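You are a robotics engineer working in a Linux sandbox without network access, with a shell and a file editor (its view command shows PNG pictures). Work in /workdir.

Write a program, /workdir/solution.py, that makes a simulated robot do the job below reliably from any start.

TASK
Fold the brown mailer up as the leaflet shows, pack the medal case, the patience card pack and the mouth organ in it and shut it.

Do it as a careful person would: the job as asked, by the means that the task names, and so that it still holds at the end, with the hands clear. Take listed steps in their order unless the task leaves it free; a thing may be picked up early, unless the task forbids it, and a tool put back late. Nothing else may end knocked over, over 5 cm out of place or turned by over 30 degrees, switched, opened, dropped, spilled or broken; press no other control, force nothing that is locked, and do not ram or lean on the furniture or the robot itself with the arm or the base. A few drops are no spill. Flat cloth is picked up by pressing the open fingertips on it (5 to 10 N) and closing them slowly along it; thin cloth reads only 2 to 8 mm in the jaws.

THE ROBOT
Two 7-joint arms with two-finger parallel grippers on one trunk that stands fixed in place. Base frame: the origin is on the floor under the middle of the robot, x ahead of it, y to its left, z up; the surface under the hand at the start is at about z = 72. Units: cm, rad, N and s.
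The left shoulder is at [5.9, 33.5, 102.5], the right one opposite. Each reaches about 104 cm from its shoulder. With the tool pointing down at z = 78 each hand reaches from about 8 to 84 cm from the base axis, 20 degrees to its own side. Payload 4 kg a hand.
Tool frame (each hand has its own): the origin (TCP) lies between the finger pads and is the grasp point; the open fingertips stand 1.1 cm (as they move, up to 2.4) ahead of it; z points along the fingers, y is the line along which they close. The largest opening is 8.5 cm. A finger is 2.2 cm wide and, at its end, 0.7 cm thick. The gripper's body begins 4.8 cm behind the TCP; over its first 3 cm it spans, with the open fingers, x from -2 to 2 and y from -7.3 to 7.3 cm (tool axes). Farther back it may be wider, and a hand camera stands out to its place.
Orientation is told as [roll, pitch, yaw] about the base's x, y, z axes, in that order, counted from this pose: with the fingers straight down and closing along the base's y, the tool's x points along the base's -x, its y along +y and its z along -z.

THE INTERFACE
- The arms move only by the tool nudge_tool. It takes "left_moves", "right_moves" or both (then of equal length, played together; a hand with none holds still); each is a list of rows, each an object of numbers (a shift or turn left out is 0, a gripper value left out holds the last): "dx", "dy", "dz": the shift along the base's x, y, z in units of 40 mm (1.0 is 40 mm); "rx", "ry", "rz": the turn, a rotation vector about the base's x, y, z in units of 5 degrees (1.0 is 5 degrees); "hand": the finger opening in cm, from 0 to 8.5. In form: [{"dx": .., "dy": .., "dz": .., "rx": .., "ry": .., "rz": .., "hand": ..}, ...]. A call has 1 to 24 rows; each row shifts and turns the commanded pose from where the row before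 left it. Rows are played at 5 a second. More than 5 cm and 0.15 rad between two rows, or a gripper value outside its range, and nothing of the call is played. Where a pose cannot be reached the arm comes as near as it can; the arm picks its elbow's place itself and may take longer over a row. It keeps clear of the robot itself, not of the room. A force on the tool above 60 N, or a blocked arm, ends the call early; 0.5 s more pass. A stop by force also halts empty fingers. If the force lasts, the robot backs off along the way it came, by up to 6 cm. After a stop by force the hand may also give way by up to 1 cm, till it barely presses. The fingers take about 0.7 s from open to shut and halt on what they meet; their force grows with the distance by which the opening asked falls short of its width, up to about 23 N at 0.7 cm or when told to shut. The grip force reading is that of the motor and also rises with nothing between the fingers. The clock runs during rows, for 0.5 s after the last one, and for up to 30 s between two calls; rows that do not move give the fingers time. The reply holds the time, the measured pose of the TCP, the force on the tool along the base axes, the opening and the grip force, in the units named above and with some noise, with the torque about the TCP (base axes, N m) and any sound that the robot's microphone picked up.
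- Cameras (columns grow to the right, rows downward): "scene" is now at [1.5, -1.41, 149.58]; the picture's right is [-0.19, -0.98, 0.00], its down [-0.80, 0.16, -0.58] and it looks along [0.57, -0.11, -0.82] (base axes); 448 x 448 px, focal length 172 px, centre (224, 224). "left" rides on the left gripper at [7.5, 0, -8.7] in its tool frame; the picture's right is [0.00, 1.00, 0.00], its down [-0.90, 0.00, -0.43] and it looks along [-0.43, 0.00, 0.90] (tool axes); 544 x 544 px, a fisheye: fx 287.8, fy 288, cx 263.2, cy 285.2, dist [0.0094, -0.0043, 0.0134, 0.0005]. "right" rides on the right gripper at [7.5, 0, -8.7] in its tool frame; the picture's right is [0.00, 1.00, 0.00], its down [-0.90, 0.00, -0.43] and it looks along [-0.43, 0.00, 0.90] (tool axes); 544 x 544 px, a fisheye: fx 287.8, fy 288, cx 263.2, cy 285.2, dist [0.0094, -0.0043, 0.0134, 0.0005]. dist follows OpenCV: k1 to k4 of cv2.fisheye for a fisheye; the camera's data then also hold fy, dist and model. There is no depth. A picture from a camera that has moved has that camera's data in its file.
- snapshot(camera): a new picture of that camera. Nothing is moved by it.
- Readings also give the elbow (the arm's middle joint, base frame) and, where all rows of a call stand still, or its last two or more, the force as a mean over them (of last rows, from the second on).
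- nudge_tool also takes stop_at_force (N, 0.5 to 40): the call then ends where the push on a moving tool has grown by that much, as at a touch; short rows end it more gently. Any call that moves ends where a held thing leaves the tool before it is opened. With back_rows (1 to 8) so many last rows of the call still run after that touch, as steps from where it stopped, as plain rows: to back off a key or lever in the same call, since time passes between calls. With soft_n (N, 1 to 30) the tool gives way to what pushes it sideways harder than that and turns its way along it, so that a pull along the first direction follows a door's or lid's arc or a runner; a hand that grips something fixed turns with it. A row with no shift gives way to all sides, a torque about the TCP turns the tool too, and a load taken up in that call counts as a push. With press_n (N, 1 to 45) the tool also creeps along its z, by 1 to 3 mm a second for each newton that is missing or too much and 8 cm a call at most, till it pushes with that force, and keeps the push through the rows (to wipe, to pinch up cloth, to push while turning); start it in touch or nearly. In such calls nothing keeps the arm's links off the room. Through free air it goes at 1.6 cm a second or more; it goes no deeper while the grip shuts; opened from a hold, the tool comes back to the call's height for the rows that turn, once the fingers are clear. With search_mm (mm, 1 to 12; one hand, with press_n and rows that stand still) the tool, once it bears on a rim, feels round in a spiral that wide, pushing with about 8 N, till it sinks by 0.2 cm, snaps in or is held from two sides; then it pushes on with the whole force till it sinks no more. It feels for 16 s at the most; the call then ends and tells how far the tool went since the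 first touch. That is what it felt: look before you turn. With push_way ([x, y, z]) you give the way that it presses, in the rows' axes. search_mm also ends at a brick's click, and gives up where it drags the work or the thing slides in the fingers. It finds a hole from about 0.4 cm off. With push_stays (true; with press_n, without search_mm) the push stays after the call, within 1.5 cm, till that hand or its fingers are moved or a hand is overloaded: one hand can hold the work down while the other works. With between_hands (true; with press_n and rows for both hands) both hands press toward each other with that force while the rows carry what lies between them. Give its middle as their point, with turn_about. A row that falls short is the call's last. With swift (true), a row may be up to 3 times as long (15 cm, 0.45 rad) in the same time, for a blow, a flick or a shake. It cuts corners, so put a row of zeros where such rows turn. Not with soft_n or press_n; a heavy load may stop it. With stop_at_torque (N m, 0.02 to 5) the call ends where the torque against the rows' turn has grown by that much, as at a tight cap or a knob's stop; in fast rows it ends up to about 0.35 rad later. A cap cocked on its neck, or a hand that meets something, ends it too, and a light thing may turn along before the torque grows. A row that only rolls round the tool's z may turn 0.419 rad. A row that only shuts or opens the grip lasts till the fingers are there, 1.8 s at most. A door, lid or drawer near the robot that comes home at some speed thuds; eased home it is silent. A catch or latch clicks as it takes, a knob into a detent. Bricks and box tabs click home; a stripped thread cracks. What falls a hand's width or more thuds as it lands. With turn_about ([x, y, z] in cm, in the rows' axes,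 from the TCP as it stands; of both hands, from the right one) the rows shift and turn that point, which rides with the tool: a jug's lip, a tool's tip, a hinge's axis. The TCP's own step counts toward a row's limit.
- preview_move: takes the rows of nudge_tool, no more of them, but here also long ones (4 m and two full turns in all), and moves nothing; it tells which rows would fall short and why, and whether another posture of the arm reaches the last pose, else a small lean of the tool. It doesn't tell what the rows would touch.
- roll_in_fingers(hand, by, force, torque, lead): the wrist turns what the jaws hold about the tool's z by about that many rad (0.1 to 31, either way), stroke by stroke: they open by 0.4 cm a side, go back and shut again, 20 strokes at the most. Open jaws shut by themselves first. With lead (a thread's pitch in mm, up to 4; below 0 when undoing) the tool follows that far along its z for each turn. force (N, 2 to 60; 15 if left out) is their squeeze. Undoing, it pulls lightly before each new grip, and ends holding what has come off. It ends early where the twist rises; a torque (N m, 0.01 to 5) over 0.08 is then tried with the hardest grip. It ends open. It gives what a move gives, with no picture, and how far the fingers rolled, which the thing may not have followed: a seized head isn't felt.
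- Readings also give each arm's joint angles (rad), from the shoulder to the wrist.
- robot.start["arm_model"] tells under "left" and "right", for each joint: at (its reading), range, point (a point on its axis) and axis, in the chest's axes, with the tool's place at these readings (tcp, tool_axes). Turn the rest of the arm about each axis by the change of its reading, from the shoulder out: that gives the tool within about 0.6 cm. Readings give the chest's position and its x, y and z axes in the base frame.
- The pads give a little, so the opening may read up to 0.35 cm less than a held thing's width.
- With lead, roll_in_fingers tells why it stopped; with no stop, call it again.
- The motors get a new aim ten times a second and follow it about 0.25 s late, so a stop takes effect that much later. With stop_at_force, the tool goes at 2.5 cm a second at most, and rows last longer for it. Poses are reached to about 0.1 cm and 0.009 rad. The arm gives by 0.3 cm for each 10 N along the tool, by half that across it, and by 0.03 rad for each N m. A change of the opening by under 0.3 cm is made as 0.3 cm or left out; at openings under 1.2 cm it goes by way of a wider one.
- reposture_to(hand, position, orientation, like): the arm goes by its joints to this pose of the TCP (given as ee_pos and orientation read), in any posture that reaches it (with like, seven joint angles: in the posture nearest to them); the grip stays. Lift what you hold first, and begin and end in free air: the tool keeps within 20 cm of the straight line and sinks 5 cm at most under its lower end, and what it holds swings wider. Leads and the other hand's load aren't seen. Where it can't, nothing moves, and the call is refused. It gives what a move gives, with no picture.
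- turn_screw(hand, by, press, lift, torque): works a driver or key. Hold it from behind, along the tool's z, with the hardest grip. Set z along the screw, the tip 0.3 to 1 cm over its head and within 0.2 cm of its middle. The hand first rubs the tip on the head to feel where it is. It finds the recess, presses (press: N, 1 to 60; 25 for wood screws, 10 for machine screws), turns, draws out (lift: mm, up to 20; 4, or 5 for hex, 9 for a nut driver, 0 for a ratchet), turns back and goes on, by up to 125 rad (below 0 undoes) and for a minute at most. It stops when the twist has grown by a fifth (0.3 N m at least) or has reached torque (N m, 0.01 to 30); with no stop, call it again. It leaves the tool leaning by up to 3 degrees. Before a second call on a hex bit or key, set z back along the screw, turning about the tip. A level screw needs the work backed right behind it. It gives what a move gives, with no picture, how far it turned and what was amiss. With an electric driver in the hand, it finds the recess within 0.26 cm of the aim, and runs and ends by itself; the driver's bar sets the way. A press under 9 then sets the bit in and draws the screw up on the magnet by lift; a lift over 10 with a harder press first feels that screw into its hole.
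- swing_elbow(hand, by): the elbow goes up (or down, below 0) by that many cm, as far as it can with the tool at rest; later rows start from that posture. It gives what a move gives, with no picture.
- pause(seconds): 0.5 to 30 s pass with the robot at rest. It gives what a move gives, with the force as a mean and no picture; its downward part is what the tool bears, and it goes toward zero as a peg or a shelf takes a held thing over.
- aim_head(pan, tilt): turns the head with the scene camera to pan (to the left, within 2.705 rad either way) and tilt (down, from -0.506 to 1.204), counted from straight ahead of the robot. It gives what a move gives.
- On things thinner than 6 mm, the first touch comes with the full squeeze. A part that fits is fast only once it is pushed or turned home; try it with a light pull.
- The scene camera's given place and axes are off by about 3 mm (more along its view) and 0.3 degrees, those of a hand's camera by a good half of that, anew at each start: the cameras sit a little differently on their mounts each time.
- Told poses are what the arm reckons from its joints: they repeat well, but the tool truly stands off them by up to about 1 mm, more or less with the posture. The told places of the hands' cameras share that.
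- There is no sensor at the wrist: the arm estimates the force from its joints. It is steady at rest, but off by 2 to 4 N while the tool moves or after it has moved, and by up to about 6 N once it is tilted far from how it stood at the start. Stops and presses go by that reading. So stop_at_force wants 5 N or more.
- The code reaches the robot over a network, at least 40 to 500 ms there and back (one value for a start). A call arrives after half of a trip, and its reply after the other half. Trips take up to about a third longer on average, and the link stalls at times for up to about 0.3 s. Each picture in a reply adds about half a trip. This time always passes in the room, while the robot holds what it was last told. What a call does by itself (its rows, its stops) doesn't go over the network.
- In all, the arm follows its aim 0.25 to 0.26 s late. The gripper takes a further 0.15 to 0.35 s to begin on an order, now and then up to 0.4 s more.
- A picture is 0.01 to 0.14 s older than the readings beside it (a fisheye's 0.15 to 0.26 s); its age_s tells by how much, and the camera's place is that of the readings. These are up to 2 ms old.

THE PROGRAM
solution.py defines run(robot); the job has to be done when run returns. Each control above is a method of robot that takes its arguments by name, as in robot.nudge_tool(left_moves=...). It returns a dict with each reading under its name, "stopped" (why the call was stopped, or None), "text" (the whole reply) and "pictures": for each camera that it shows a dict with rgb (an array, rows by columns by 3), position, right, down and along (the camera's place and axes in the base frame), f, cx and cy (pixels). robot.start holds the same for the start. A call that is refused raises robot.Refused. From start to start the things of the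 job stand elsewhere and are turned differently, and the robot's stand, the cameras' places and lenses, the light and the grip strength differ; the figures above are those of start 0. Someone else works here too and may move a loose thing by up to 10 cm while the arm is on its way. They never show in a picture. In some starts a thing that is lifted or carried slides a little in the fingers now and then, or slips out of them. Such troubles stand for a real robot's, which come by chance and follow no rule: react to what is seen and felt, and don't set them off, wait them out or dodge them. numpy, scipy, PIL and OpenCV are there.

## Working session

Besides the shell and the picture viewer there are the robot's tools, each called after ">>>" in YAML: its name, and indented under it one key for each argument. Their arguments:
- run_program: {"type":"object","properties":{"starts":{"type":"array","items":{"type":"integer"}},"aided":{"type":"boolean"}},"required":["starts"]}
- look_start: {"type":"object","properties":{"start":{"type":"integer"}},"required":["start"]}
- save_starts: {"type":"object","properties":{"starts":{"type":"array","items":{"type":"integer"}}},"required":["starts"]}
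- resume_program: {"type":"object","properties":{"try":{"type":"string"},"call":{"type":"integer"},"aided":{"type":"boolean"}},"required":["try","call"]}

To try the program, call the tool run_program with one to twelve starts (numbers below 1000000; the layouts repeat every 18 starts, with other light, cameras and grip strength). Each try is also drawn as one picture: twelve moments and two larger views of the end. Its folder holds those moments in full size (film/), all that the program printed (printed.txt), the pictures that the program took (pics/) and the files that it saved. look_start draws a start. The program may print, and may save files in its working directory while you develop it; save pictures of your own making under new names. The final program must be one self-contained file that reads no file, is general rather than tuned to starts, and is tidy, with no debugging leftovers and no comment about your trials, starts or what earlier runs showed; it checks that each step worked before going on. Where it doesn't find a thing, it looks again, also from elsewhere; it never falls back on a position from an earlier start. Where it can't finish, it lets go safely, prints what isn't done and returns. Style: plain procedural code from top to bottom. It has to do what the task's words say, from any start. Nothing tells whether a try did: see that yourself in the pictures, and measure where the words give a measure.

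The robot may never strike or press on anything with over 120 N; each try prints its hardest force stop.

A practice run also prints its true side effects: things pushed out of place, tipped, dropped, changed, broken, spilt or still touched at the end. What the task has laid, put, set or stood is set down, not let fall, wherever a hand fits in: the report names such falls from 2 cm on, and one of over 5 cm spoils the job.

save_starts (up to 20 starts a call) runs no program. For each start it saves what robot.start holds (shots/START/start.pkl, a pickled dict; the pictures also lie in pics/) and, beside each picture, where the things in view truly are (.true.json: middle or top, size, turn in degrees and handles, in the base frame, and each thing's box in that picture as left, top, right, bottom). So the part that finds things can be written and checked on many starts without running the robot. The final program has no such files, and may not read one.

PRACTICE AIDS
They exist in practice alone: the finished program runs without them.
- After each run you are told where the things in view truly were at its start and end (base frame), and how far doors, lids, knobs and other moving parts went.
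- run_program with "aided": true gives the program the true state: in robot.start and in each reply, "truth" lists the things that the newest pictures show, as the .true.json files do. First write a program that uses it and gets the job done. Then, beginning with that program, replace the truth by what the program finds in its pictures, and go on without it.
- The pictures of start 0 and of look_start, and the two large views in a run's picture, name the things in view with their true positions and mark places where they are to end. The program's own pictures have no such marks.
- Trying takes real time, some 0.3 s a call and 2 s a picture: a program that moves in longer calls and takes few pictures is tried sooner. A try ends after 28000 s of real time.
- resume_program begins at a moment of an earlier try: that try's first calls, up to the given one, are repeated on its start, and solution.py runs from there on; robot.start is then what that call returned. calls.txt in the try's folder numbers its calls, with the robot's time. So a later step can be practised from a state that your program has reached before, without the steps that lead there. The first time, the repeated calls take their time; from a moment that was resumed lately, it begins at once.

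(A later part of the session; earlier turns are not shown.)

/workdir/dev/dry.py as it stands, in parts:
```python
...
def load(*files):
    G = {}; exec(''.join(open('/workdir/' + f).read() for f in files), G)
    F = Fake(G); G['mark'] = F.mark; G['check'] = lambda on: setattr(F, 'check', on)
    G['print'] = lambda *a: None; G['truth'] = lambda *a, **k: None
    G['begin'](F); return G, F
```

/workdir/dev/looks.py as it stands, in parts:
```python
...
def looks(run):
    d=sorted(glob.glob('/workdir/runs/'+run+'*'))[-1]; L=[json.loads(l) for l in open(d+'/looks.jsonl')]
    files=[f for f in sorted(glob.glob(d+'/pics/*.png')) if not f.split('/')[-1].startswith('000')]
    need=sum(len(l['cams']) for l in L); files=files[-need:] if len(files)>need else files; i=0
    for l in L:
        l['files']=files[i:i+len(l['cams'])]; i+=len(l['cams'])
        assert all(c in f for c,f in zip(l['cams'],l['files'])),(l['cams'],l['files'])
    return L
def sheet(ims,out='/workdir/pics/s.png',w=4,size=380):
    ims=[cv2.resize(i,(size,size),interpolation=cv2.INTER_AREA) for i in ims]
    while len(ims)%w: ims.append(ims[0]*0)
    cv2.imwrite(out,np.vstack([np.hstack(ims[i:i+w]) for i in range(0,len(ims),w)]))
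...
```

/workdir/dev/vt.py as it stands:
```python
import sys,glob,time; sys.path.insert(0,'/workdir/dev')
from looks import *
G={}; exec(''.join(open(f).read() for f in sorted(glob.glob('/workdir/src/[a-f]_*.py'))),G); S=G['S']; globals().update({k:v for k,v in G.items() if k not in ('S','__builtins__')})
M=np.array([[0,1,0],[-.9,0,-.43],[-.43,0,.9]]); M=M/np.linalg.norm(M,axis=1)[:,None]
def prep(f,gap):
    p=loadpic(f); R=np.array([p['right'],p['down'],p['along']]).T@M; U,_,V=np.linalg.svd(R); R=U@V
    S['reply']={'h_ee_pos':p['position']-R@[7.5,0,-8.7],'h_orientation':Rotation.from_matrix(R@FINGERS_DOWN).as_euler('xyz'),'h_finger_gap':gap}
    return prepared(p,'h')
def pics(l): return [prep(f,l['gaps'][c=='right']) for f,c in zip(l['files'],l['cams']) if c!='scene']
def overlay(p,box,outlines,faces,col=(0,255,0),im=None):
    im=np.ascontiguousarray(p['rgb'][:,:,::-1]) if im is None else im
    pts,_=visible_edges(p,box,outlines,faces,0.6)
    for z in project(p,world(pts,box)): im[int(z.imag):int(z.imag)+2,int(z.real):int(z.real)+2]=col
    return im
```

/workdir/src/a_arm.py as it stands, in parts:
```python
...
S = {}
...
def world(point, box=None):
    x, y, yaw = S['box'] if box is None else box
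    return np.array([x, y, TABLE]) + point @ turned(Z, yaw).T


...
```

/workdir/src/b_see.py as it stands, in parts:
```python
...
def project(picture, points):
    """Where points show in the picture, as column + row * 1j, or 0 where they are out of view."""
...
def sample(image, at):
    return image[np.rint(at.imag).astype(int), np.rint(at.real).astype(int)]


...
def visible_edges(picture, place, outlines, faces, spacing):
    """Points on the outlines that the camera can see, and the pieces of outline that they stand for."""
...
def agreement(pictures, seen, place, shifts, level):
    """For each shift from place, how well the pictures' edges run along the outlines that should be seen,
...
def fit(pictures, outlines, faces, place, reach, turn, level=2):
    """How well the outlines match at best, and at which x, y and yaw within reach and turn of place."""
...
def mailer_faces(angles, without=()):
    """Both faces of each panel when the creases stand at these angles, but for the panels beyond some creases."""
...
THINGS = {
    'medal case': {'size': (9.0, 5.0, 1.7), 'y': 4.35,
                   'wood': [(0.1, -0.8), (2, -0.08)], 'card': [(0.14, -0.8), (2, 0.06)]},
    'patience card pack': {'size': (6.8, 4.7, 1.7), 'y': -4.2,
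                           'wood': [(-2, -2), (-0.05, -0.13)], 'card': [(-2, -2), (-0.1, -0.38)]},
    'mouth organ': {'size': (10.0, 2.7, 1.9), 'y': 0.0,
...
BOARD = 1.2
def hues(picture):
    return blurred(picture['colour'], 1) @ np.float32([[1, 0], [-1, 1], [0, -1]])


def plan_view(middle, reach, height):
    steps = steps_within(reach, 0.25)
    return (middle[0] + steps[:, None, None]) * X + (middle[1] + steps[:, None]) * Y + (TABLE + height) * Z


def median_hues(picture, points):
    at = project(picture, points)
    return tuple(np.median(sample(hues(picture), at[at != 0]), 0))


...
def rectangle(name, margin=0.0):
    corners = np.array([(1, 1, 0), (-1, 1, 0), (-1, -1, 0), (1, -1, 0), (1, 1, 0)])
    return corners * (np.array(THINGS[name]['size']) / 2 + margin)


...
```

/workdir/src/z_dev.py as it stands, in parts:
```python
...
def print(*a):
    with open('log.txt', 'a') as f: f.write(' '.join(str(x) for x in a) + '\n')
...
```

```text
truly, at the start (base frame, cm): brown mailer middle [56.1, 18.3, 72.1], turned -53.0 degrees; medal case middle [59.3, -23.3, 74.0], turned 93.0 degrees; brown mailer inside top [56.4, 18.6, 72.3], turned -53.0 degrees; patience card pack middle [69.2, -22.6, 74.0], turned 79.0 degrees; mouth organ middle [78.6, -23.4, 74.1], turned 95.0 degrees; yellow job board middle [69.1, -23.1, 72.6], turned 89.0 degrees; brown mailer front wall middle [48.5, 12.6, 72.1], turned to 0.0 degrees (shut 90.0, open 0.0); brown mailer left front ear middle [41.3, 22.4, 72.1], turned to -0.0 degrees (shut 90.0, open 0.0); brown mailer left outer wall middle [48.0, 29.1, 72.1], turned to -0.0 degrees (shut 90.0, open 0.0); brown mailer right front ear middle [55.8, 3.0, 72.1], turned to -0.0 degrees (shut 90.0, open 0.0); brown mailer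 back wall middle [63.8, 24.1, 72.1], turned to -0.0 degrees (shut 90.0, open 0.0); brown mailer right outer wall middle [64.2, 7.5, 72.1], turned to -0.0 degrees (shut 90.0, open 0.0); brown mailer left wall top middle [45.6, 32.3, 72.1], turned to 0.0 degrees (shut 90.0, open 0.0); brown mailer left back ear middle [56.4, 33.7, 72.1], turned to 0.0 degrees (shut 90.0, open 0.0); brown mailer right wall top middle [66.6, 4.3, 72.1], turned to 0.0 degrees (shut 90.0, open 0.0); brown mailer right back ear middle [70.9, 14.3, 72.1], turned to 0.0 degrees (shut 90.0, open 0.0)
truly, at the end (base frame, cm): brown mailer left wall top middle [48.8, 29.6, 79.5], turned to 87.5 degrees (shut 90.0, open 0.0); brown mailer left outer wall middle [48.8, 30.0, 75.8], turned to 89.6 degrees (shut 90.0, open 0.0); brown mailer left lid wing middle [49.0, 28.6, 76.5], turned to 94.6 degrees (shut 90.0, open 0.0); brown mailer lid middle [48.8, 20.1, 79.2], turned to 91.2 degrees (shut 90.0, open 0.0); brown mailer front wall middle [42.8, 20.1, 75.8], turned to 89.2 degrees (shut 90.0, open 0.0); brown mailer back wall middle [54.6, 20.1, 75.8], turned to 91.0 degrees (shut 90.0, open 0.0); brown mailer right wall top middle [48.7, 10.6, 79.5], turned to 85.0 degrees (shut 90.0, open 0.0); brown mailer right inner wall middle [48.7, 11.0, 75.9], turned to 94.4 degrees (shut 90.0, open 0.0); brown mailer right outer wall middle [48.7, 10.3, 75.8], turned to 89.6 degrees (shut 90.0, open 0.0); yellow job board middle [69.1, -23.1, 72.6], turned 89.0 degrees
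truly, parts that move: brown mailer front wall turns from 90 (shut) to 0 (open) degrees: 0 at the start, 0 to 158.1 on the way, 89.2 at the end; brown mailer left front ear turns from 90 (shut) to 0 (open) degrees: -0 at the start, -68 to 146.4 on the way, 89.5 at the end; brown mailer left outer wall turns from 90 (shut) to 0 (open) degrees: -0 at the start, -0.1 to 90.2 on the way, 89.6 at the end; brown mailer right front ear turns from 90 (shut) to 0 (open) degrees: -0 at the start, -68 to 146 on the way, 89.5 at the end; brown mailer back wall turns from 90 (shut) to 0 (open) degrees: -0 at the start, -0 to 134.5 on the way, 91 at the end; brown mailer right outer wall turns from 90 (shut) to 0 (open) degrees: -0 at the start, -0 to 90 on the way, 89.6 at the end; brown mailer left wall top turns from 90 (shut) to 0 (open) degrees: 0 at the start, 0 to 98.4 on the way, 87.5 at the end; brown mailer left back ear turns from 90 (shut) to 0 (open) degrees: 0 at the start, -0.5 to 141.7 on the way, 89.5 at the end

start 25: the program ran to its end; ended at 508 s after 203 calls; force stops 0; side effects: none; picture: runs/063_start25/film.png
truly, at the start (base frame, cm): brown mailer middle [57.0, 36.0, 72.1], turned -100.0 degrees; medal case middle [65.7, -0.3, 74.0], turned 3.0 degrees; brown mailer inside top [57.4, 35.9, 72.3], turned -100.0 degrees; patience card pack middle [66.5, -10.1, 74.0], turned -11.0 degrees; mouth organ middle [65.9, -19.6, 74.1], turned 5.0 degrees; brown mailer front wall middle [47.6, 37.7, 72.1], turned to 0.0 degrees (shut 90.0, open 0.0); brown mailer right outer wall middle [54.5, 22.7, 72.1], turned to -0.0 degrees (shut 90.0, open 0.0); brown mailer back wall middle [66.4, 34.2, 72.1], turned to -0.0 degrees (shut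 90.0, open 0.0); brown mailer right front ear middle [45.5, 25.7, 72.1], turned to -0.0 degrees (shut 90.0, open 0.0); brown mailer right back ear middle [64.0, 22.3, 72.1], turned to 0.0 degrees (shut 90.0, open 0.0); yellow job board middle [66.0, -10.1, 72.6], turned -1.0 degrees; brown mailer right wall top middle [53.8, 18.8, 72.1], turned to 0.0 degrees (shut 90.0, open 0.0); brown mailer left outer wall middle [59.5, 49.2, 72.1], turned to -0.0 degrees (shut 90.0, open 0.0); brown mailer left front ear middle [50.0, 49.6, 72.1], turned to -0.0 degrees (shut 90.0, open 0.0); brown mailer left back ear middle [68.5, 46.2, 72.1], turned to 0.0 degrees (shut 90.0, open 0.0); brown mailer right inner wall middle [53.1, 14.9, 72.1], turned to 0.0 degrees (shut 90.0, open 0.0)
truly, at the end (base frame, cm): brown mailer middle [54.3, 27.9, 72.1], turned -138.0 degrees; medal case middle [65.7, -0.3, 74.0], turned 3.0 degrees; brown mailer inside top [54.6, 27.6, 72.3], turned -138.0 degrees; patience card pack middle [66.5, -10.1, 74.0], turned -11.0 degrees; mouth organ middle [65.9, -19.6, 74.1], turned 5.0 degrees; brown mailer front wall middle [50.3, 32.3, 75.8], turned to 89.8 degrees (shut 90.0, open 0.0); brown mailer left front ear middle [59.3, 36.9, 75.7], turned to 83.9 degrees (shut 90.0, open 0.0); brown mailer right front ear middle [44.9, 23.8, 75.7], turned to 84.7 degrees (shut 90.0, open 0.0); brown mailer right lid wing middle [54.3, 10.9, 83.3], turned to 0.1 degrees (shut 90.0, open 0.0); brown mailer left outer wall middle [64.3, 37.0, 72.2], turned to 0.3 degrees (shut 90.0, open 0.0); yellow job board middle [66.0, -10.1, 72.6], turned -1.0 degrees; brown mailer left back ear middle [65.3, 30.5, 76.5], turned to 82.0 degrees (shut 90.0, open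 0.0); brown mailer left wall top middle [67.2, 39.7, 72.2], turned to 0.6 degrees (shut 90.0, open 0.0); brown mailer right back ear middle [50.8, 17.4, 76.5], turned to 87.1 degrees (shut 90.0, open 0.0); brown mailer right outer wall middle [44.3, 18.8, 72.2], turned to 0.1 degrees (shut 90.0, open 0.0); brown mailer back wall middle [59.5, 22.2, 75.3], turned to 59.1 degrees (shut 90.0, open 0.0)
truly, parts that move: brown mailer front wall turns from 90 (shut) to 0 (open) degrees: 0 at the start, 0 to 154.8 on the way, 89.8 at the end; brown mailer right outer wall turns from 90 (shut) to 0 (open) degrees: -0 at the start, -0 to 0.2 on the way, 0.1 at the end; brown mailer back wall turns from 90 (shut) to 0 (open) degrees: -0 at the start, -0 to 134.2 on the way, 59.1 at the end; brown mailer right front ear turns from 90 (shut) to 0 (open) degrees: -0 at the start, -56.9 to 147.5 on the way, 84.7 at the end; brown mailer right back ear turns from 90 (shut) to 0 (open) degrees: 0 at the start, -0.1 to 146.6 on the way, 87.1 at the end; brown mailer right wall top turns from 90 (shut) to 0 (open) degrees: 0 at the start, 0 to 0 on the way, -0 at the end; brown mailer left outer wall turns from 90 (shut) to 0 (open) degrees: -0 at the start, -0.1 to 0.3 on the way, 0.3 at the end; brown mailer left front ear turns from 90 (shut) to 0 (open) degrees: -0 at the start, -56.9 to 146 on the way, 83.9 at the end

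start 27: the program ran to its end; ended at 697 s after 279 calls; force stops 0; side effects: none; picture: runs/063_start27/film.png
truly, at the start (base frame, cm): brown mailer middle [56.6, 16.0, 72.1], turned -105.0 degrees; medal case middle [61.2, -18.1, 74.0], turned 77.0 degrees; brown mailer inside top [57.0, 15.9, 72.3], turned -105.0 degrees; patience card pack middle [70.9, -20.2, 74.0], turned 63.0 degrees; mouth organ middle [79.8, -23.5, 74.1], turned 79.0 degrees; brown mailer front wall middle [47.4, 18.4, 72.1], turned to 0.0 degrees (shut 90.0, open 0.0); brown mailer left front ear middle [50.6, 30.1, 72.1], turned to -0.0 degrees (shut 90.0, open 0.0); brown mailer right inner wall middle [51.1, -4.7, 72.1], turned to 0.0 degrees (shut 90.0, open 0.0); brown mailer left outer wall middle [60.0, 29.0, 72.1], turned to -0.0 degrees (shut 90.0, open 0.0); brown mailer right front ear middle [44.4, 6.6, 72.1], turned to -0.0 degrees (shut 90.0, open 0.0); brown mailer back wall middle [65.8, 13.5, 72.1], turned to -0.0 degrees (shut 90.0, open 0.0); brown mailer right outer wall middle [53.1, 2.9, 72.1], turned to -0.0 degrees (shut 90.0, open 0.0); brown mailer right wall top middle [52.1, -0.9, 72.1], turned to 0.0 degrees (shut 90.0, open 0.0); brown mailer left wall top middle [61.1, 32.9, 72.1], turned to 0.0 degrees (shut 90.0, open 0.0); yellow job board middle [70.7, -20.7, 72.6], turned 73.0 degrees; brown mailer left back ear middle [68.8, 25.3, 72.1], turned to 0.0 degrees (shut 90.0, open 0.0)
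truly, at the end (base frame, cm): brown mailer left wall top middle [48.2, 29.5, 79.5], turned to 86.5 degrees (shut 90.0, open 0.0); brown mailer left outer wall middle [48.2, 29.8, 75.8], turned to 89.6 degrees (shut 90.0, open 0.0); brown mailer left lid wing middle [48.4, 28.4, 76.5], turned to 94.5 degrees (shut 90.0, open 0.0); brown mailer lid middle [48.4, 20.0, 79.2], turned to 91.0 degrees (shut 90.0, open 0.0); brown mailer front wall middle [42.4, 19.9, 75.8], turned to 89.3 degrees (shut 90.0, open 0.0); brown mailer back wall middle [54.2, 20.0, 75.8], turned to 91.0 degrees (shut 90.0, open 0.0); brown mailer right wall top middle [48.5, 10.4, 79.5], turned to 85.1 degrees (shut 90.0, open 0.0); brown mailer right inner wall middle [48.5, 10.8, 75.9], turned to 94.3 degrees (shut 90.0, open 0.0); brown mailer right outer wall middle [48.5, 10.1, 75.8], turned to 89.6 degrees (shut 90.0, open 0.0); yellow job board middle [70.7, -20.7, 72.6], turned 73.0 degrees
truly, parts that move: brown mailer front wall turns from 90 (shut) to 0 (open) degrees: 0 at the start, 0 to 157.3 on the way, 89.3 at the end; brown mailer left front ear turns from 90 (shut) to 0 (open) degrees: -0 at the start, -64.9 to 147.6 on the way, 89.5 at the end; brown mailer right inner wall turns from 90 (shut) to 0 (open) degrees: 0 at the start, 0 to 108.9 on the way, 94.3 at the end; brown mailer left outer wall turns from 90 (shut) to 0 (open) degrees: -0 at the start, -0.1 to 90 on the way, 89.6 at the end; brown mailer right front ear turns from 90 (shut) to 0 (open) degrees: -0 at the start, -64.9 to 147.7 on the way, 89.5 at the end; brown mailer back wall turns from 90 (shut) to 0 (open) degrees: -0 at the start, -0 to 134.4 on the way, 91 at the end; brown mailer right outer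 wall turns from 90 (shut) to 0 (open) degrees: -0 at the start, -0 to 89.9 on the way, 89.6 at the end; brown mailer right wall top turns from 90 (shut) to 0 (open) degrees: 0 at the start, 0 to 98.9 on the way, 85.1 at the end

start 29: the program ran to its end; ended at 625 s after 306 calls; force stops 0; side effects: none; picture: runs/063_start29/film.png
truly, at the start (base frame, cm): brown mailer middle [59.6, 22.3, 72.1], turned -76.0 degrees; medal case middle [50.8, -24.0, 74.0], turned 66.0 degrees; brown mailer inside top [60.0, 22.4, 72.3], turned -76.0 degrees; patience card pack middle [59.8, -27.9, 74.0], turned 52.0 degrees; mouth organ middle [67.9, -32.9, 74.1], turned 68.0 degrees; brown mailer front wall middle [50.4, 20.0, 72.1], turned to 0.0 degrees (shut 90.0, open 0.0); brown mailer right front ear middle [53.4, 8.2, 72.1], turned to -0.0 degrees (shut 90.0, open 0.0); brown mailer left front ear middle [47.5, 31.8, 72.1], turned to -0.0 degrees (shut 90.0, open 0.0); brown mailer right outer wall middle [62.9, 9.2, 72.1], turned to -0.0 degrees (shut 90.0, open 0.0); brown mailer left outer wall middle [56.3, 35.4, 72.1], turned to -0.0 degrees (shut 90.0, open 0.0); yellow job board middle [59.6, -28.3, 72.6], turned 62.0 degrees; brown mailer back wall middle [68.9, 24.6, 72.1], turned to -0.0 degrees (shut 90.0, open 0.0); brown mailer right wall top middle [63.9, 5.3, 72.1], turned to 0.0 degrees (shut 90.0, open 0.0); brown mailer left wall top middle [55.4, 39.3, 72.1], turned to 0.0 degrees (shut 90.0, open 0.0); brown mailer right back ear middle [71.7, 12.8, 72.1], turned to 0.0 degrees (shut 90.0, open 0.0); brown mailer right inner wall middle [64.8, 1.5, 72.1], turned to 0.0 degrees (shut 90.0, open 0.0)
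truly, at the end (base frame, cm): brown mailer left wall top middle [48.7, 29.4, 79.5], turned to 88.8 degrees (shut 90.0, open 0.0); brown mailer left outer wall middle [48.7, 29.7, 75.8], turned to 89.6 degrees (shut 90.0, open 0.0); brown mailer left lid wing middle [48.9, 28.4, 76.5], turned to 94.2 degrees (shut 90.0, open 0.0); brown mailer lid middle [48.7, 19.9, 79.2], turned to 91.3 degrees (shut 90.0, open 0.0); brown mailer front wall middle [42.7, 19.9, 75.8], turned to 89.3 degrees (shut 90.0, open 0.0); brown mailer back wall middle [54.5, 19.8, 75.8], turned to 91.0 degrees (shut 90.0, open 0.0); brown mailer right wall top middle [48.6, 10.4, 79.5], turned to 88.3 degrees (shut 90.0, open 0.0); brown mailer right inner wall middle [48.6, 10.7, 75.9], turned to 91.2 degrees (shut 90.0, open 0.0); brown mailer right outer wall middle [48.6, 10.0, 75.8], turned to 89.6 degrees (shut 90.0, open 0.0); yellow job board middle [59.6, -28.3, 72.6], turned 62.0 degrees
truly, parts that move: brown mailer front wall turns from 90 (shut) to 0 (open) degrees: 0 at the start, 0 to 157.8 on the way, 89.3 at the end; brown mailer right front ear turns from 90 (shut) to 0 (open) degrees: -0 at the start, -66.6 to 146.8 on the way, 89.5 at the end; brown mailer left front ear turns from 90 (shut) to 0 (open) degrees: -0 at the start, -66.6 to 145 on the way, 89.5 at the end; brown mailer right outer wall turns from 90 (shut) to 0 (open) degrees: -0 at the start, -0 to 90.3 on the way, 89.6 at the end; brown mailer left outer wall turns from 90 (shut) to 0 (open) degrees: -0 at the start, -0.1 to 90.1 on the way, 89.6 at the end; brown mailer back wall turns from 90 (shut) to 0 (open) degrees: -0 at the start, -0 to 134.3 on the way, 91 at the end; brown mailer right wall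 top turns from 90 (shut) to 0 (open) degrees: 0 at the start, 0 to 99.5 on the way, 88.3 at the end; brown mailer left wall top turns from 90 (shut) to 0 (open) degrees: 0 at the start, 0 to 98.6 on the way, 88.8 at the end

start 30: the program ran to its end; ended at 593 s after 306 calls; force stops 0; side effects: none; picture: runs/063_start30/film.png
truly, at the start (base frame, cm): brown mailer middle [60.1, 23.2, 72.1], turned -67.0 degrees; medal case middle [62.0, -8.2, 74.0], turned -1.0 degrees; brown mailer inside top [60.4, 23.4, 72.3], turned -67.0 degrees; patience card pack middle [62.1, -18.0, 74.0], turned -15.0 degrees; mouth organ middle [60.9, -27.5, 74.1], turned 1.0 degrees; yellow job board middle [61.6, -18.0, 72.6], turned -5.0 degrees; brown mailer front wall middle [51.3, 19.4, 72.1], turned to 0.0 degrees (shut 90.0, open 0.0); brown mailer left front ear middle [46.6, 30.6, 72.1], turned to -0.0 degrees (shut 90.0, open 0.0); brown mailer right front ear middle [56.3, 8.3, 72.1], turned to -0.0 degrees (shut 90.0, open 0.0); brown mailer left outer wall middle [54.7, 35.6, 72.1], turned to -0.0 degrees (shut 90.0, open 0.0); brown mailer right outer wall middle [65.4, 10.8, 72.1], turned to -0.0 degrees (shut 90.0, open 0.0); brown mailer left wall top middle [53.1, 39.2, 72.1], turned to 0.0 degrees (shut 90.0, open 0.0); brown mailer back wall middle [68.8, 27.0, 72.1], turned to -0.0 degrees (shut 90.0, open 0.0); brown mailer right wall top middle [67.0, 7.2, 72.1], turned to 0.0 degrees (shut 90.0, open 0.0); brown mailer left back ear middle [63.9, 38.1, 72.1], turned to 0.0 degrees (shut 90.0, open 0.0); brown mailer right inner wall middle [68.6, 3.6, 72.1], turned to 0.0 degrees (shut 90.0, open 0.0)
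truly, at the end (base frame, cm): brown mailer left wall top middle [48.9, 29.4, 79.5], turned to 90.3 degrees (shut 90.0, open 0.0); brown mailer left outer wall middle [48.9, 29.7, 75.8], turned to 89.6 degrees (shut 90.0, open 0.0); brown mailer left lid wing middle [49.1, 28.4, 76.5], turned to 92.7 degrees (shut 90.0, open 0.0); brown mailer lid middle [48.9, 19.9, 79.2], turned to 91.3 degrees (shut 90.0, open 0.0); brown mailer front wall middle [42.9, 19.9, 75.8], turned to 89.3 degrees (shut 90.0, open 0.0); brown mailer right wall top middle [48.8, 10.4, 79.5], turned to 87.7 degrees (shut 90.0, open 0.0); brown mailer right inner wall middle [48.8, 10.7, 75.9], turned to 91.7 degrees (shut 90.0, open 0.0); brown mailer right outer wall middle [48.8, 10.0, 75.8], turned to 89.6 degrees (shut 90.0, open 0.0); yellow job board middle [61.9, -17.0, 72.6], turned -6.0 degrees
truly, parts that move: brown mailer front wall turns from 90 (shut) to 0 (open) degrees: 0 at the start, 0 to 158.1 on the way, 89.3 at the end; brown mailer left front ear turns from 90 (shut) to 0 (open) degrees: -0 at the start, -68 to 146.2 on the way, 89.5 at the end; brown mailer right front ear turns from 90 (shut) to 0 (open) degrees: -0 at the start, -68 to 151.8 on the way, 89.5 at the end; brown mailer left outer wall turns from 90 (shut) to 0 (open) degrees: -0 at the start, -0.1 to 90.1 on the way, 89.6 at the end; brown mailer right outer wall turns from 90 (shut) to 0 (open) degrees: -0 at the start, -0 to 89.9 on the way, 89.6 at the end; brown mailer left wall top turns from 90 (shut) to 0 (open) degrees: 0 at the start, 0 to 98.7 on the way, 90.3 at the end; brown mailer back wall turns from 90 (shut) to 0 (open) degrees: -0 at the start, -0 to 134.4 on the way, 91 at the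 end; brown mailer right wall top turns from 90 (shut) to 0 (open) degrees: 0 at the start, 0 to 98.4 on the way, 87.7 at the end

start 10: the program ran to its end; ended at 634 s after 287 calls; force stops 0; side effects: none; picture: runs/063_start10/film.png
truly, at the start (base frame, cm): brown mailer middle [57.8, 9.6, 72.1], turned -71.0 degrees; medal case middle [61.2, -31.9, 74.0], turned 115.0 degrees; brown mailer inside top [58.2, 9.7, 72.3], turned -71.0 degrees; patience card pack middle [70.0, -27.6, 74.0], turned 101.0 degrees; mouth organ middle [79.1, -24.7, 74.1], turned 117.0 degrees; brown mailer left outer wall middle [53.5, 22.3, 72.1], turned to -0.0 degrees (shut 90.0, open 0.0); yellow job board middle [70.2, -28.1, 72.6], turned 111.0 degrees; brown mailer left front ear middle [45.0, 18.0, 72.1], turned to -0.0 degrees (shut 90.0, open 0.0); brown mailer front wall middle [48.8, 6.5, 72.1], turned to 0.0 degrees (shut 90.0, open 0.0); brown mailer left wall top middle [52.2, 26.1, 72.1], turned to 0.0 degrees (shut 90.0, open 0.0); brown mailer left back ear middle [62.8, 24.1, 72.1], turned to 0.0 degrees (shut 90.0, open 0.0); brown mailer back wall middle [66.9, 12.6, 72.1], turned to -0.0 degrees (shut 90.0, open 0.0); brown mailer left inner wall middle [50.9, 29.8, 72.1], turned to 0.0 degrees (shut 90.0, open 0.0); brown mailer right front ear middle [52.9, -5.0, 72.1], turned to -0.0 degrees (shut 90.0, open 0.0); brown mailer right outer wall middle [62.2, -3.2, 72.1], turned to -0.0 degrees (shut 90.0, open 0.0); brown mailer right inner wall middle [64.8, -10.7, 72.1], turned to 0.0 degrees (shut 90.0, open 0.0)
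truly, at the end (base frame, cm): brown mailer left wall top middle [48.4, 29.6, 79.5], turned to 86.1 degrees (shut 90.0, open 0.0); brown mailer left outer wall middle [48.4, 29.9, 75.8], turned to 89.6 degrees (shut 90.0, open 0.0); brown mailer lid middle [48.3, 20.1, 79.2], turned to 91.3 degrees (shut 90.0, open 0.0); brown mailer front wall middle [42.4, 20.2, 75.8], turned to 89.3 degrees (shut 90.0, open 0.0); brown mailer right wall top middle [48.2, 10.6, 79.5], turned to 88.5 degrees (shut 90.0, open 0.0); brown mailer right inner wall middle [48.2, 10.9, 75.9], turned to 91.0 degrees (shut 90.0, open 0.0); brown mailer right outer wall middle [48.2, 10.2, 75.8], turned to 89.6 degrees (shut 90.0, open 0.0); yellow job board middle [70.2, -28.1, 72.6], turned 111.0 degrees
truly, parts that move: brown mailer left outer wall turns from 90 (shut) to 0 (open) degrees: -0 at the start, -0.1 to 90 on the way, 89.6 at the end; brown mailer left front ear turns from 90 (shut) to 0 (open) degrees: -0 at the start, -65.9 to 147.7 on the way, 89.5 at the end; brown mailer front wall turns from 90 (shut) to 0 (open) degrees: 0 at the start, 0 to 157.6 on the way, 89.3 at the end; brown mailer left wall top turns from 90 (shut) to 0 (open) degrees: 0 at the start, 0 to 98.2 on the way, 86.1 at the end; brown mailer left back ear turns from 90 (shut) to 0 (open) degrees: 0 at the start, -0.3 to 139.2 on the way, 89.5 at the end; brown mailer back wall turns from 90 (shut) to 0 (open) degrees: -0 at the start, -0 to 134.3 on the way, 91 at the end; brown mailer left inner wall turns from 90 (shut) to 0 (open) degrees: 0 at the start, 0 to 108.7 on the way, 93.4 at the end; brown mailer right front ear turns from 90 (shut) to 0 (open) degrees: -0 at the start, -65.9 to 150.4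 on the way, 89.5 at the end
```

```bash
cd /workdir; ./lq 12 | uniq
```

```text
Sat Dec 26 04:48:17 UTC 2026
== 063_start10 287 633.5 s snapshot
  [find_blank] 20s [57.8, 9.6, 19.0] was 3.3,12.0,-19 saw -0.1,-0.2,-1 m .03 .11
  [find_blank] 37s [57.8, 9.6, 19.0] was -0.1,-0.2,-1 saw -0.2,-0.2,-1 m .11 .11
   <gene medal [49.2, 21.2, 82.9] -179.0 tilt 18 m0.46 off -0.2,0.7,-0 z9.2
   <gene patie [49.1, 19.4, 82.9] 0.0 tilt 17 m0.37 off -0.2,-0.5,0 z9.2
The mailer is folded, packed and shut.
== 063_start18 280 602.0 s snapshot
The mailer is folded, packed and shut.
== 063_start20 295 689.2 s snapshot
The mailer is folded, packed and shut.
== 063_start21 295 648.7 s snapshot
  [find_blank] 18s [62.5, 30.2, -14.0] was -3.4,-9.3,14 saw 0.7,0.4,0 m .02 .12
  [fold_flap] 563s [49.7, 20.3, -1.0] was 0,-0.1,1 saw 0.2,0.6,2 m .22 F=68>83
  [fold_wing] 579s [49.9, 20.2, 0.0] was -0.1,0.5,0 saw 0.2,0.6,1 m .24 RW=100>66
  [fold_wing] 608s [50.0, 20.2, 1.0] was 0,0.6,-0 saw 0.6,0.6,-0 m .24 LW=92>91
  [tuck_lid] 626s [50.0, 20.2, 1.0] was 0.4,0.6,-0 saw 0.5,0.6,-0 m .42
The mailer is folded, packed and shut.
== 063_start22 280 660.6 s snapshot
  [find_blank] 36s [59.3, 19.5, -20.0] was -0.3,0.1,0 saw -0.2,0,0 m .11 .11
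   <gene medal [49.3, 21.4, 82.9] -1.0 tilt 18 m0.39 off -0.3,0.7,0 z9.2
The mailer is folded, packed and shut.
== 063_start23 279 661.0 s snapshot
   <gene medal [49.4, 21.1, 82.9] -179.0 tilt 18 m0.40 off 0,0.6,0 z10.0
   check medal [49.3, 24.6, 73.1] 180.0 tilt 0 m0.25 off 0.1,0.2,-0 z0.3
   see_t mouth [82.2, -21.4, 74.1] 132.0 tilt 0 m0.34 off 0.5,0.1,0 z1.2
   check mouth [49.6, 20.3, 73.2] -179.0 tilt 0 m0.25 off 0,0.3,-0 z0.3
The mailer is folded, packed and shut.
== 063_start24 279 567.3 s snapshot
The mailer is folded, packed and shut.
== 063_start25 203 507.6 s reposture_to
  [fold_ear] 239s [54.4, 28.0, 312.0] was 0,0,0 saw -0.3,0,2 m .21 BW=59>54 RBE=85>39
FAILED the right back ear has not stayed folded t=239 |l e[0,0,0] F[-1,1,2] g0.3 |r e[0,0,0] F[-1,3,-1] g0
Try 1 failed: the right back ear has not stayed folded.
  [fold_ear] 319s [54.4, 27.7, 312.0] was -0.2,0.2,0 saw -0.3,0,1 m .19 BW=57>54 RBE=86>39
FAILED the right back ear has not stayed folded t=319 |l e[0,0,0] F[0,-1,3] g0.3 |r e[0,0,0] F[-1,3,-1] g0
Try 2 failed: the right back ear has not stayed folded.
  [fold_ear] 394s [54.3, 28.0, 312.0] was 0.1,0.1,0 saw -0.2,-0.1,1 m .19 BW=57>51 RBE=87>38
FAILED the right back ear has not stayed folded t=394 |l e[0,0,0] F[0,0,1] g0.3 |r e[0,0,0] F[-2,2,-2] g0
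Try 3 failed: the right back ear has not stayed folded.
  [fold_ear] 470s [54.3, 27.9, 312.0] was 0,0.1,0 saw -0.2,0.1,1 m .20 BW=58>53 RBE=87>39
FAILED the right back ear has not stayed folded t=470 |l e[0,0,0] F[0,-1,1] g0.3 |r e[0,0,0] F[-4,1,0] g0
Try 4 failed: the right back ear has not stayed folded.
Stopped: four tries have failed. Not done: the right back ear, the right side wall, the left side wall, packing the medal case, packing the patience card pack, packing the mouth organ, the flap, the right wing, the left wing, shut
== 063_start27 279 696.9 s snapshot
  [fold_ear] 268s [54.9, 28.8, 312.0] was 0.1,-1.1,0 saw -0.1,0,0 m .23 BW=61>58 RBE=76>82
  [fold_side_wall] 286s [54.9, 29.1, 312.0] was 0.3,-1.3,0 saw -0.2,-0.4,-0 m .24
The mailer is folded, packed and shut.
== 063_start28 287 704.7 s snapshot
   <gene medal [49.0, 21.2, 82.9] -180.0 tilt 18 m0.44 off 0,0.7,-0 z9.6
The mailer is folded, packed and shut.
== 063_start29 306 624.5 s snapshot
FAILED the medal case is not between the fingers t=368 |l e[0,0,0] F[1,-1,1] g4.0 |r e[0,0.1,0.3] F[1,1,7] g2.6
Try 1 failed: the medal case is not between the fingers.
   <gene medal [49.4, 21.3, 82.9] 1.0 tilt 18 m0.45 off -0.1,0.5,-0 z9.6
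The mailer is folded, packed and shut.
== 063_start30 306 593.2 s snapshot
NOTE put_in ['stopped in row 6 (right hand): the held thing left the tool; the commanded pose is now the measured one']
FAILED the medal case has slipped from the fingers t=365 |l e[0,0,0] F[0,-1,1] g4.0 |r e[0,0,0] F[-1,1,-1] g0
Try 1 failed: the medal case has slipped from the fingers.
   see_t medal [55.3, -3.9, 74.0] 0.0 tilt 0 m0.45 off -0.4,0.7,-1 z0.0
   <gene medal [49.5, 21.1, 83.3] 1.0 tilt 19 m0.42 off -0.2,0.8,1 z9.6
The mailer is folded, packed and shut.
```

```bash
cd /workdir; cat > /tmp/v25.py <<'E'
import sys; sys.path.insert(0,'/workdir/dev')
from vt import *
def show(run,k,crease,angs):
    L=looks(run); l=L[k]; P=pics(l); box=np.array(l['box']); ang=dict(l['belief']); print(l['tag'],l['time'],crease,l['angle'].get(crease),ang[crease])
    ims=[]
    for p in P:
        im=np.ascontiguousarray(p['rgb'][:,:,::-1])
        for a,c in zip(angs,((0,255,0),(0,0,255))):
            A={**ang,crease:a}; f=mailer_faces(A); g=mailer_faces(A,[crease]); own=[x for x in f if not any(x.shape==y.shape and np.allclose(x,y) for y in g)]
            overlay(p,box,own,f,c,im)
        ims.append(im)
    return ims
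if __name__=='__main__':
    L=looks('063_start25'); k=[i for i,l in enumerate(L) if l['tag']=='fold_ear'][3]
    L2=looks('063_start21'); k2=[i for i,l in enumerate(L2) if l['tag']=='fold_wing'][0]
    sheet(show('063_start25',k,'right back ear',(85,39))+show('063_start21',k2,'right wing',(100,66)),w=2,size=544)
E
python3 /tmp/v25.py
```

```text
fold_ear 239.1 right back ear 85.1 39
fold_wing 579.4 right wing 99.7 66
```

View /workdir/pics/s.png

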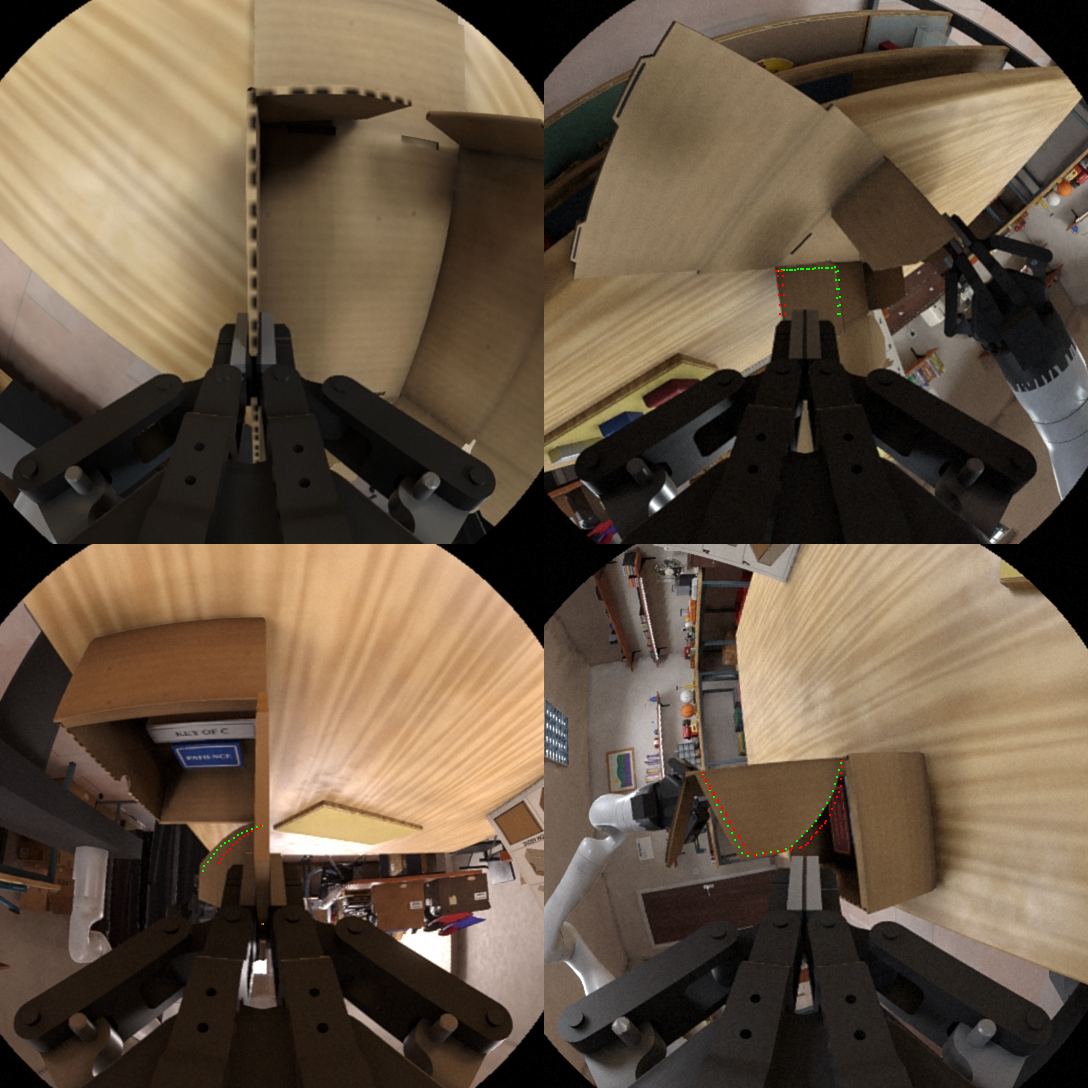

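```bash
cd /workdir; nproc; cat > /tmp/crease.py <<'E'
import sys; sys.path.insert(0,'/workdir/dev')
from vt import *
import pickle
from multiprocessing import Pool
def curve(P,box,angles,crease):
    out=[]
    for a in range(-6,115,4):
        faces=mailer_faces({**angles,crease:a}); seen=[visible_edges(p,box,faces,faces,0.7) for p in P]
        m,px=agreement(P,seen,box,np.zeros((1,3)),1); out.append((m[0]-0.06)*px)
    return np.array(out)
def job(d):
    run=d.split('/')[-1]
    L=[json.loads(l) for l in open(d+'/looks.jsonl')]
    files=[f for f in sorted(glob.glob(d+'/pics/*.png')) if not f.split('/')[-1].startswith('000')]; i=0
    for l in L: l['files']=files[i:i+len(l['cams'])]; i+=len(l['cams'])
    R=[]
    def first(tag,n): return [l for l in L if l['tag']==tag][:n]
    ears=['left front ear','left back ear','right front ear','right back ear']
    todo=[(l,'front wall',1) for l in first('fold_front_wall',1)]+[(l,'back wall',1) for l in first('fold_back_wall',2)[1:]]
    E=first('fold_ear',4); todo+=[(l,e,1) for l,e in zip(E,ears)]+[(E[i],ears[i+1],0) for i in (0,2) if len(E)>i]
    todo+=[(l,'flap',1) for l in first('fold_flap',1)]+[(l,'right wing',0) for l in first('fold_flap',1)]+[(l,w,1) for l,w in zip(first('fold_wing',2),('right wing','left wing'))]+[(l,'left wing',0) for l in first('fold_wing',1)]
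    for l,c,pos in todo:
        P=pics(l); box=np.array(l['box']); ang=dict(l['belief']); ang[c]=l['angle'].get(c,0) if pos else 0
        box=fit(P,mailer_faces(ang),mailer_faces(ang),box,0.6,1,1)[1]
        R.append((run,c,pos,ang[c],curve(P,box,ang,c)))
    return R
if __name__=='__main__':
    D=sorted(glob.glob('/workdir/runs/06[23]_*'))
    with Pool(4) as p: R=sum(p.map(job,D),[])
    pickle.dump(R,open('/tmp/crease.pk','wb'))
E
OMP_NUM_THREADS=1 python3 /tmp/crease.py; cat > /tmp/crease2.py <<'E'
import pickle,numpy as np
R=pickle.load(open('/tmp/crease.pk','rb')); A=np.arange(-6,115,4)
least={'front wall':70,'back wall':50,'flap':45}
for c,pos in sorted({(r[1],r[2]) for r in R}):
    ok=A>least.get(c,62); m=sorted(int(r[4][ok].max()-r[4][~ok].max()) for r in R if r[1:3]==(c,pos))
    print(f'{c:16s}',pos,m)
E
python3 /tmp/crease2.py
```

```text
2
back wall        1 [273, 287, 295, 306, 327, 361, 365, 377, 378, 384, 387, 397, 404, 414, 473, 499, 547, 549, 597]
flap             1 [24, 28, 31, 33, 34, 34, 34, 37, 41, 43, 44, 48, 49, 53, 56, 62, 71, 85]
front wall       1 [60, 66, 67, 73, 85, 90, 93, 93, 105, 105, 115, 117, 125, 125, 125, 131, 132, 137, 168, 209]
left back ear    0 [-30, -29, -26, -24, -24, -23, -22, -20, -20, -19, -18, -17, -16, -15, -15, -12, -11, -11, -10]
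left back ear    1 [51, 60, 60, 62, 68, 82, 86, 87, 90, 94, 99, 108, 110, 120, 123, 125, 125, 149, 150]
left front ear   1 [49, 55, 73, 76, 78, 82, 85, 96, 100, 123, 131, 131, 136, 140, 142, 172, 192, 196, 204]
left wing        0 [-204, -126, -122, -104, -98, -97, -95, -95, -94, -91, -85, -84, -78, -77, -73, -57, -56, -50]
left wing        1 [13, 25, 28, 29, 36, 45, 52, 53, 54, 54, 56, 58, 59, 65, 69, 71, 79, 98]
right back ear   0 [0, 0, 0, 0, 0, 0, 0, 0, 0, 0, 0, 0, 0, 0, 0, 0, 0, 0, 0]
right back ear   1 [-8, 11, 14, 15, 22, 23, 28, 29, 29, 29, 32, 33, 33, 34, 34, 36, 43, 46, 46]
right front ear  1 [30, 37, 44, 50, 56, 56, 60, 63, 64, 64, 67, 71, 72, 73, 75, 77, 79, 87, 92]
right wing       0 [-47, -45, -41, -39, -36, -35, -33, -32, -32, -32, -28, -27, -27, -24, -22, -18, -15, -11]
right wing       1 [-9, -4, 23, 47, 63, 67, 70, 71, 79, 81, 81, 84, 87, 88, 90, 91, 91, 100]
```

```bash
cd /workdir; grep attempt runs/063_start25/log.txt | cut -c1-150; grep -B3 -A8 "FAILED" runs/063_start29/log.txt | cut -c1-170;  grep -A4 "FAILED" runs/063_start30/log.txt | cut -c1-170; grep "fold_ear\|side_wall\]" runs/063_start27/log.txt
```

```text
  [attempt] 281s [54.4, 28.0, 312.0] was -0.2,0,1 saw -0.1,0.4,0 m .28 BW=59>59 RBE=85>86 
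  [attempt] 358s [54.3, 27.8, 312.0] was -0.1,0.1,1 saw 0,0.4,0 m .29 BW=59>58 RBE=86>87 
  [attempt] 433s [54.3, 27.9, 312.0] was -0.2,0.1,1 saw -0.1,0.5,-1 m .28 BW=59>59 RBE=87>88 
  [fold_side_wall] 327s [54.0, 27.9, 135.0] was 0,-0.1,0 saw 0,-0.1,0 m .21 LOW=0>89 
  [stand_mailer] 346s [49.1, 20.1, -0.0] was 0,-0.1,0 saw 0.2,-0.2,-1 m .30 
   see_t medal [50.8, -24.0, 74.0] 66.0 tilt 0 m0.44 off -0.1,0.0,-0 z1.2
FAILED the medal case is not between the fingers t=368 |l e[0,0,0] F[1,-1,1] g4.0 |r e[0,0.1,0.3] F[1,1,7] g2.6
Try 1 failed: the medal case is not between the fingers.
  [attempt] 388s [49.1, 20.1, 0.0] was 0.1,-0.2,-0 saw 0,0.1,0 m .23 
   see_t medal [52.4, -25.5, 74.0] 65.0 tilt 0 m0.44 off 0.0,0.1,-1 z1.2
  [put_in] 412s [49.1, 20.1, 0.0] was 0,0.1,0 saw 0,-0.1,-1 m .30 
  [put_in] 416s [49.1, 20.1, -0.0] was 0,0.1,0 saw -0.1,0.1,-0 m .20 .20 
   <gene medal [49.4, 21.3, 82.9] 1.0 tilt 18 m0.45 off -0.1,0.5,-0 z9.6
  [check_inside] 431s [49.1, 20.1, -0.0] was 0,0.1,0 saw 0,0.1,0 m .18 .18 
   check medal [49.4, 24.6, 73.1] 0.0 tilt 0 m0.30 off 0.1,0.0,-2 z0.3
FAILED the medal case has slipped from the fingers t=365 |l e[0,0,0] F[0,-1,1] g4.0 |r e[0,0,0] F[-1,1,-1] g0
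Try 1 failed: the medal case has slipped from the fingers.
  [attempt] 382s [49.0, 20.0, 0.0] was 0.1,0,0 saw 0.1,0.2,-0 m .27 
   see_t medal [55.3, -3.9, 74.0] 0.0 tilt 0 m0.45 off -0.4,0.7,-1 z0.0
  [put_in] 406s [49.0, 20.0, 0.0] was 0.1,0.2,-0 saw 0,0.2,-0 m .33 
  [fold_ear] 200s [57.2, 27.2, 135.0] was -0.1,0.2,0 saw 0,0,0 m .23 BW=68>69 LFE=86>86 
  [fold_ear] 218s [57.1, 27.0, 135.0] was 0,0,0 saw 0,0.3,1 m .22 BW=62>64 LBE=83>86 
  [fold_ear] 249s [54.0, 27.9, 312.0] was 0,0.1,0 saw -0.2,0.1,0 m .23 BW=64>64 RFE=86>85 
  [fold_ear] 268s [54.9, 28.8, 312.0] was 0.1,-1.1,0 saw -0.1,0,0 m .23 BW=61>58 RBE=76>82 
  [fold_side_wall] 286s [54.9, 29.1, 312.0] was 0.3,-1.3,0 saw -0.2,-0.4,-0 m .24 
  [fold_side_wall] 314s [54.8, 29.2, 312.0] was 0,-0.4,-0 saw -0.4,0,-1 m .20 ROW=90>90 
  [fold_side_wall] 360s [53.6, 27.9, 135.0] was 0.1,-0.1,0 saw 0.2,0.1,0 m .23 
  [fold_side_wall] 390s [53.6, 27.9, 135.0] was 0.1,0,0 saw 0.3,0,-0 m .20 LOW=1>90 
```

```bash
cd /workdir; cat > /tmp/ground.py <<'E'
import sys; sys.path.insert(0,'/workdir/dev')
from vt import *
for d in sorted(glob.glob('/workdir/runs/06[23]_*')):
    L=[json.loads(l) for l in open(d+'/looks.jsonl')]
    files=[f for f in sorted(glob.glob(d+'/pics/*.png')) if not f.split('/')[-1].startswith('000')]; i=0
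    for l in L: l['files']=files[i:i+len(l['cams'])]; i+=len(l['cams'])
    S['wood']=None; S['edge']=40; s=d[14:]+' '
    for l in L:
        if l['tag'] in THINGS and l['cams']==['right']:
            name=l['tag']; picture=pics(l)[0]; t=l['things'][name]
            S['wood'] = S['wood'] or median_hues(picture, plan_view((S['edge'] + 25, -10), 24, 0))
            place=np.r_[t['centre'][:2],t['yaw']]
            around = rectangle(name, 1.2)
            W=world(np.linspace(around[:-1], around[1:], 10).reshape(-1, 3) + BOARD * Z, place)
            at = project(picture, W)
            red, yellow = (sample(hues(picture), at) - S['wood']).T
            s+=f" {name[:3]}{np.mean(yellow-red>0.11):.2f}"[0:4]+f"{int(100*np.mean(yellow-red>0.11))}"+('' if t['centre'][2]>73.9 else '!')
    print(s)
E
python3 /tmp/ground.py
```

```text
062_start1  med100 med100 med100 med100 pat100 pat100 mou100 mou100 mou0! mou0!
062_start10 
062_start13  med100 med100 pat100 pat100 mou100 mou100
062_start14  med100 med100 pat100 pat100 mou100 mou100
062_start15  med100 med100 pat100 pat100 mou100 mou100
062_start16  med100 med100 pat100 pat100 mou100 mou100
062_start17  med100 med100 pat100 pat100 mou100 mou100
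062_start8  med100 med100 pat100 pat100 pat75 pat75 mou100 mou100
063_start10  med100 med100 pat100 pat100 mou100 mou100
063_start18  med100 med100 pat100 pat100 mou100 mou100
063_start20  med100 med100 pat100 pat100 mou100 mou100
063_start21  med100 med100 pat87 pat100 mou82 mou100
063_start22  med100 med100 pat100 pat100 mou100 mou100
063_start23  med100 med100 pat100 pat100 mou87 mou100
063_start24  med100 med100 pat100 pat100 mou100 mou100
063_start25 
063_start27  med100 med100 pat100 pat100 mou97 mou100
063_start28  med100 med100 pat100 pat100 mou100 mou100
063_start29  med100 med100 med100 med100 pat100 pat100 mou100 mou100
063_start30  med100 med100 med30 med30 pat100 pat100 mou100 mou100
```

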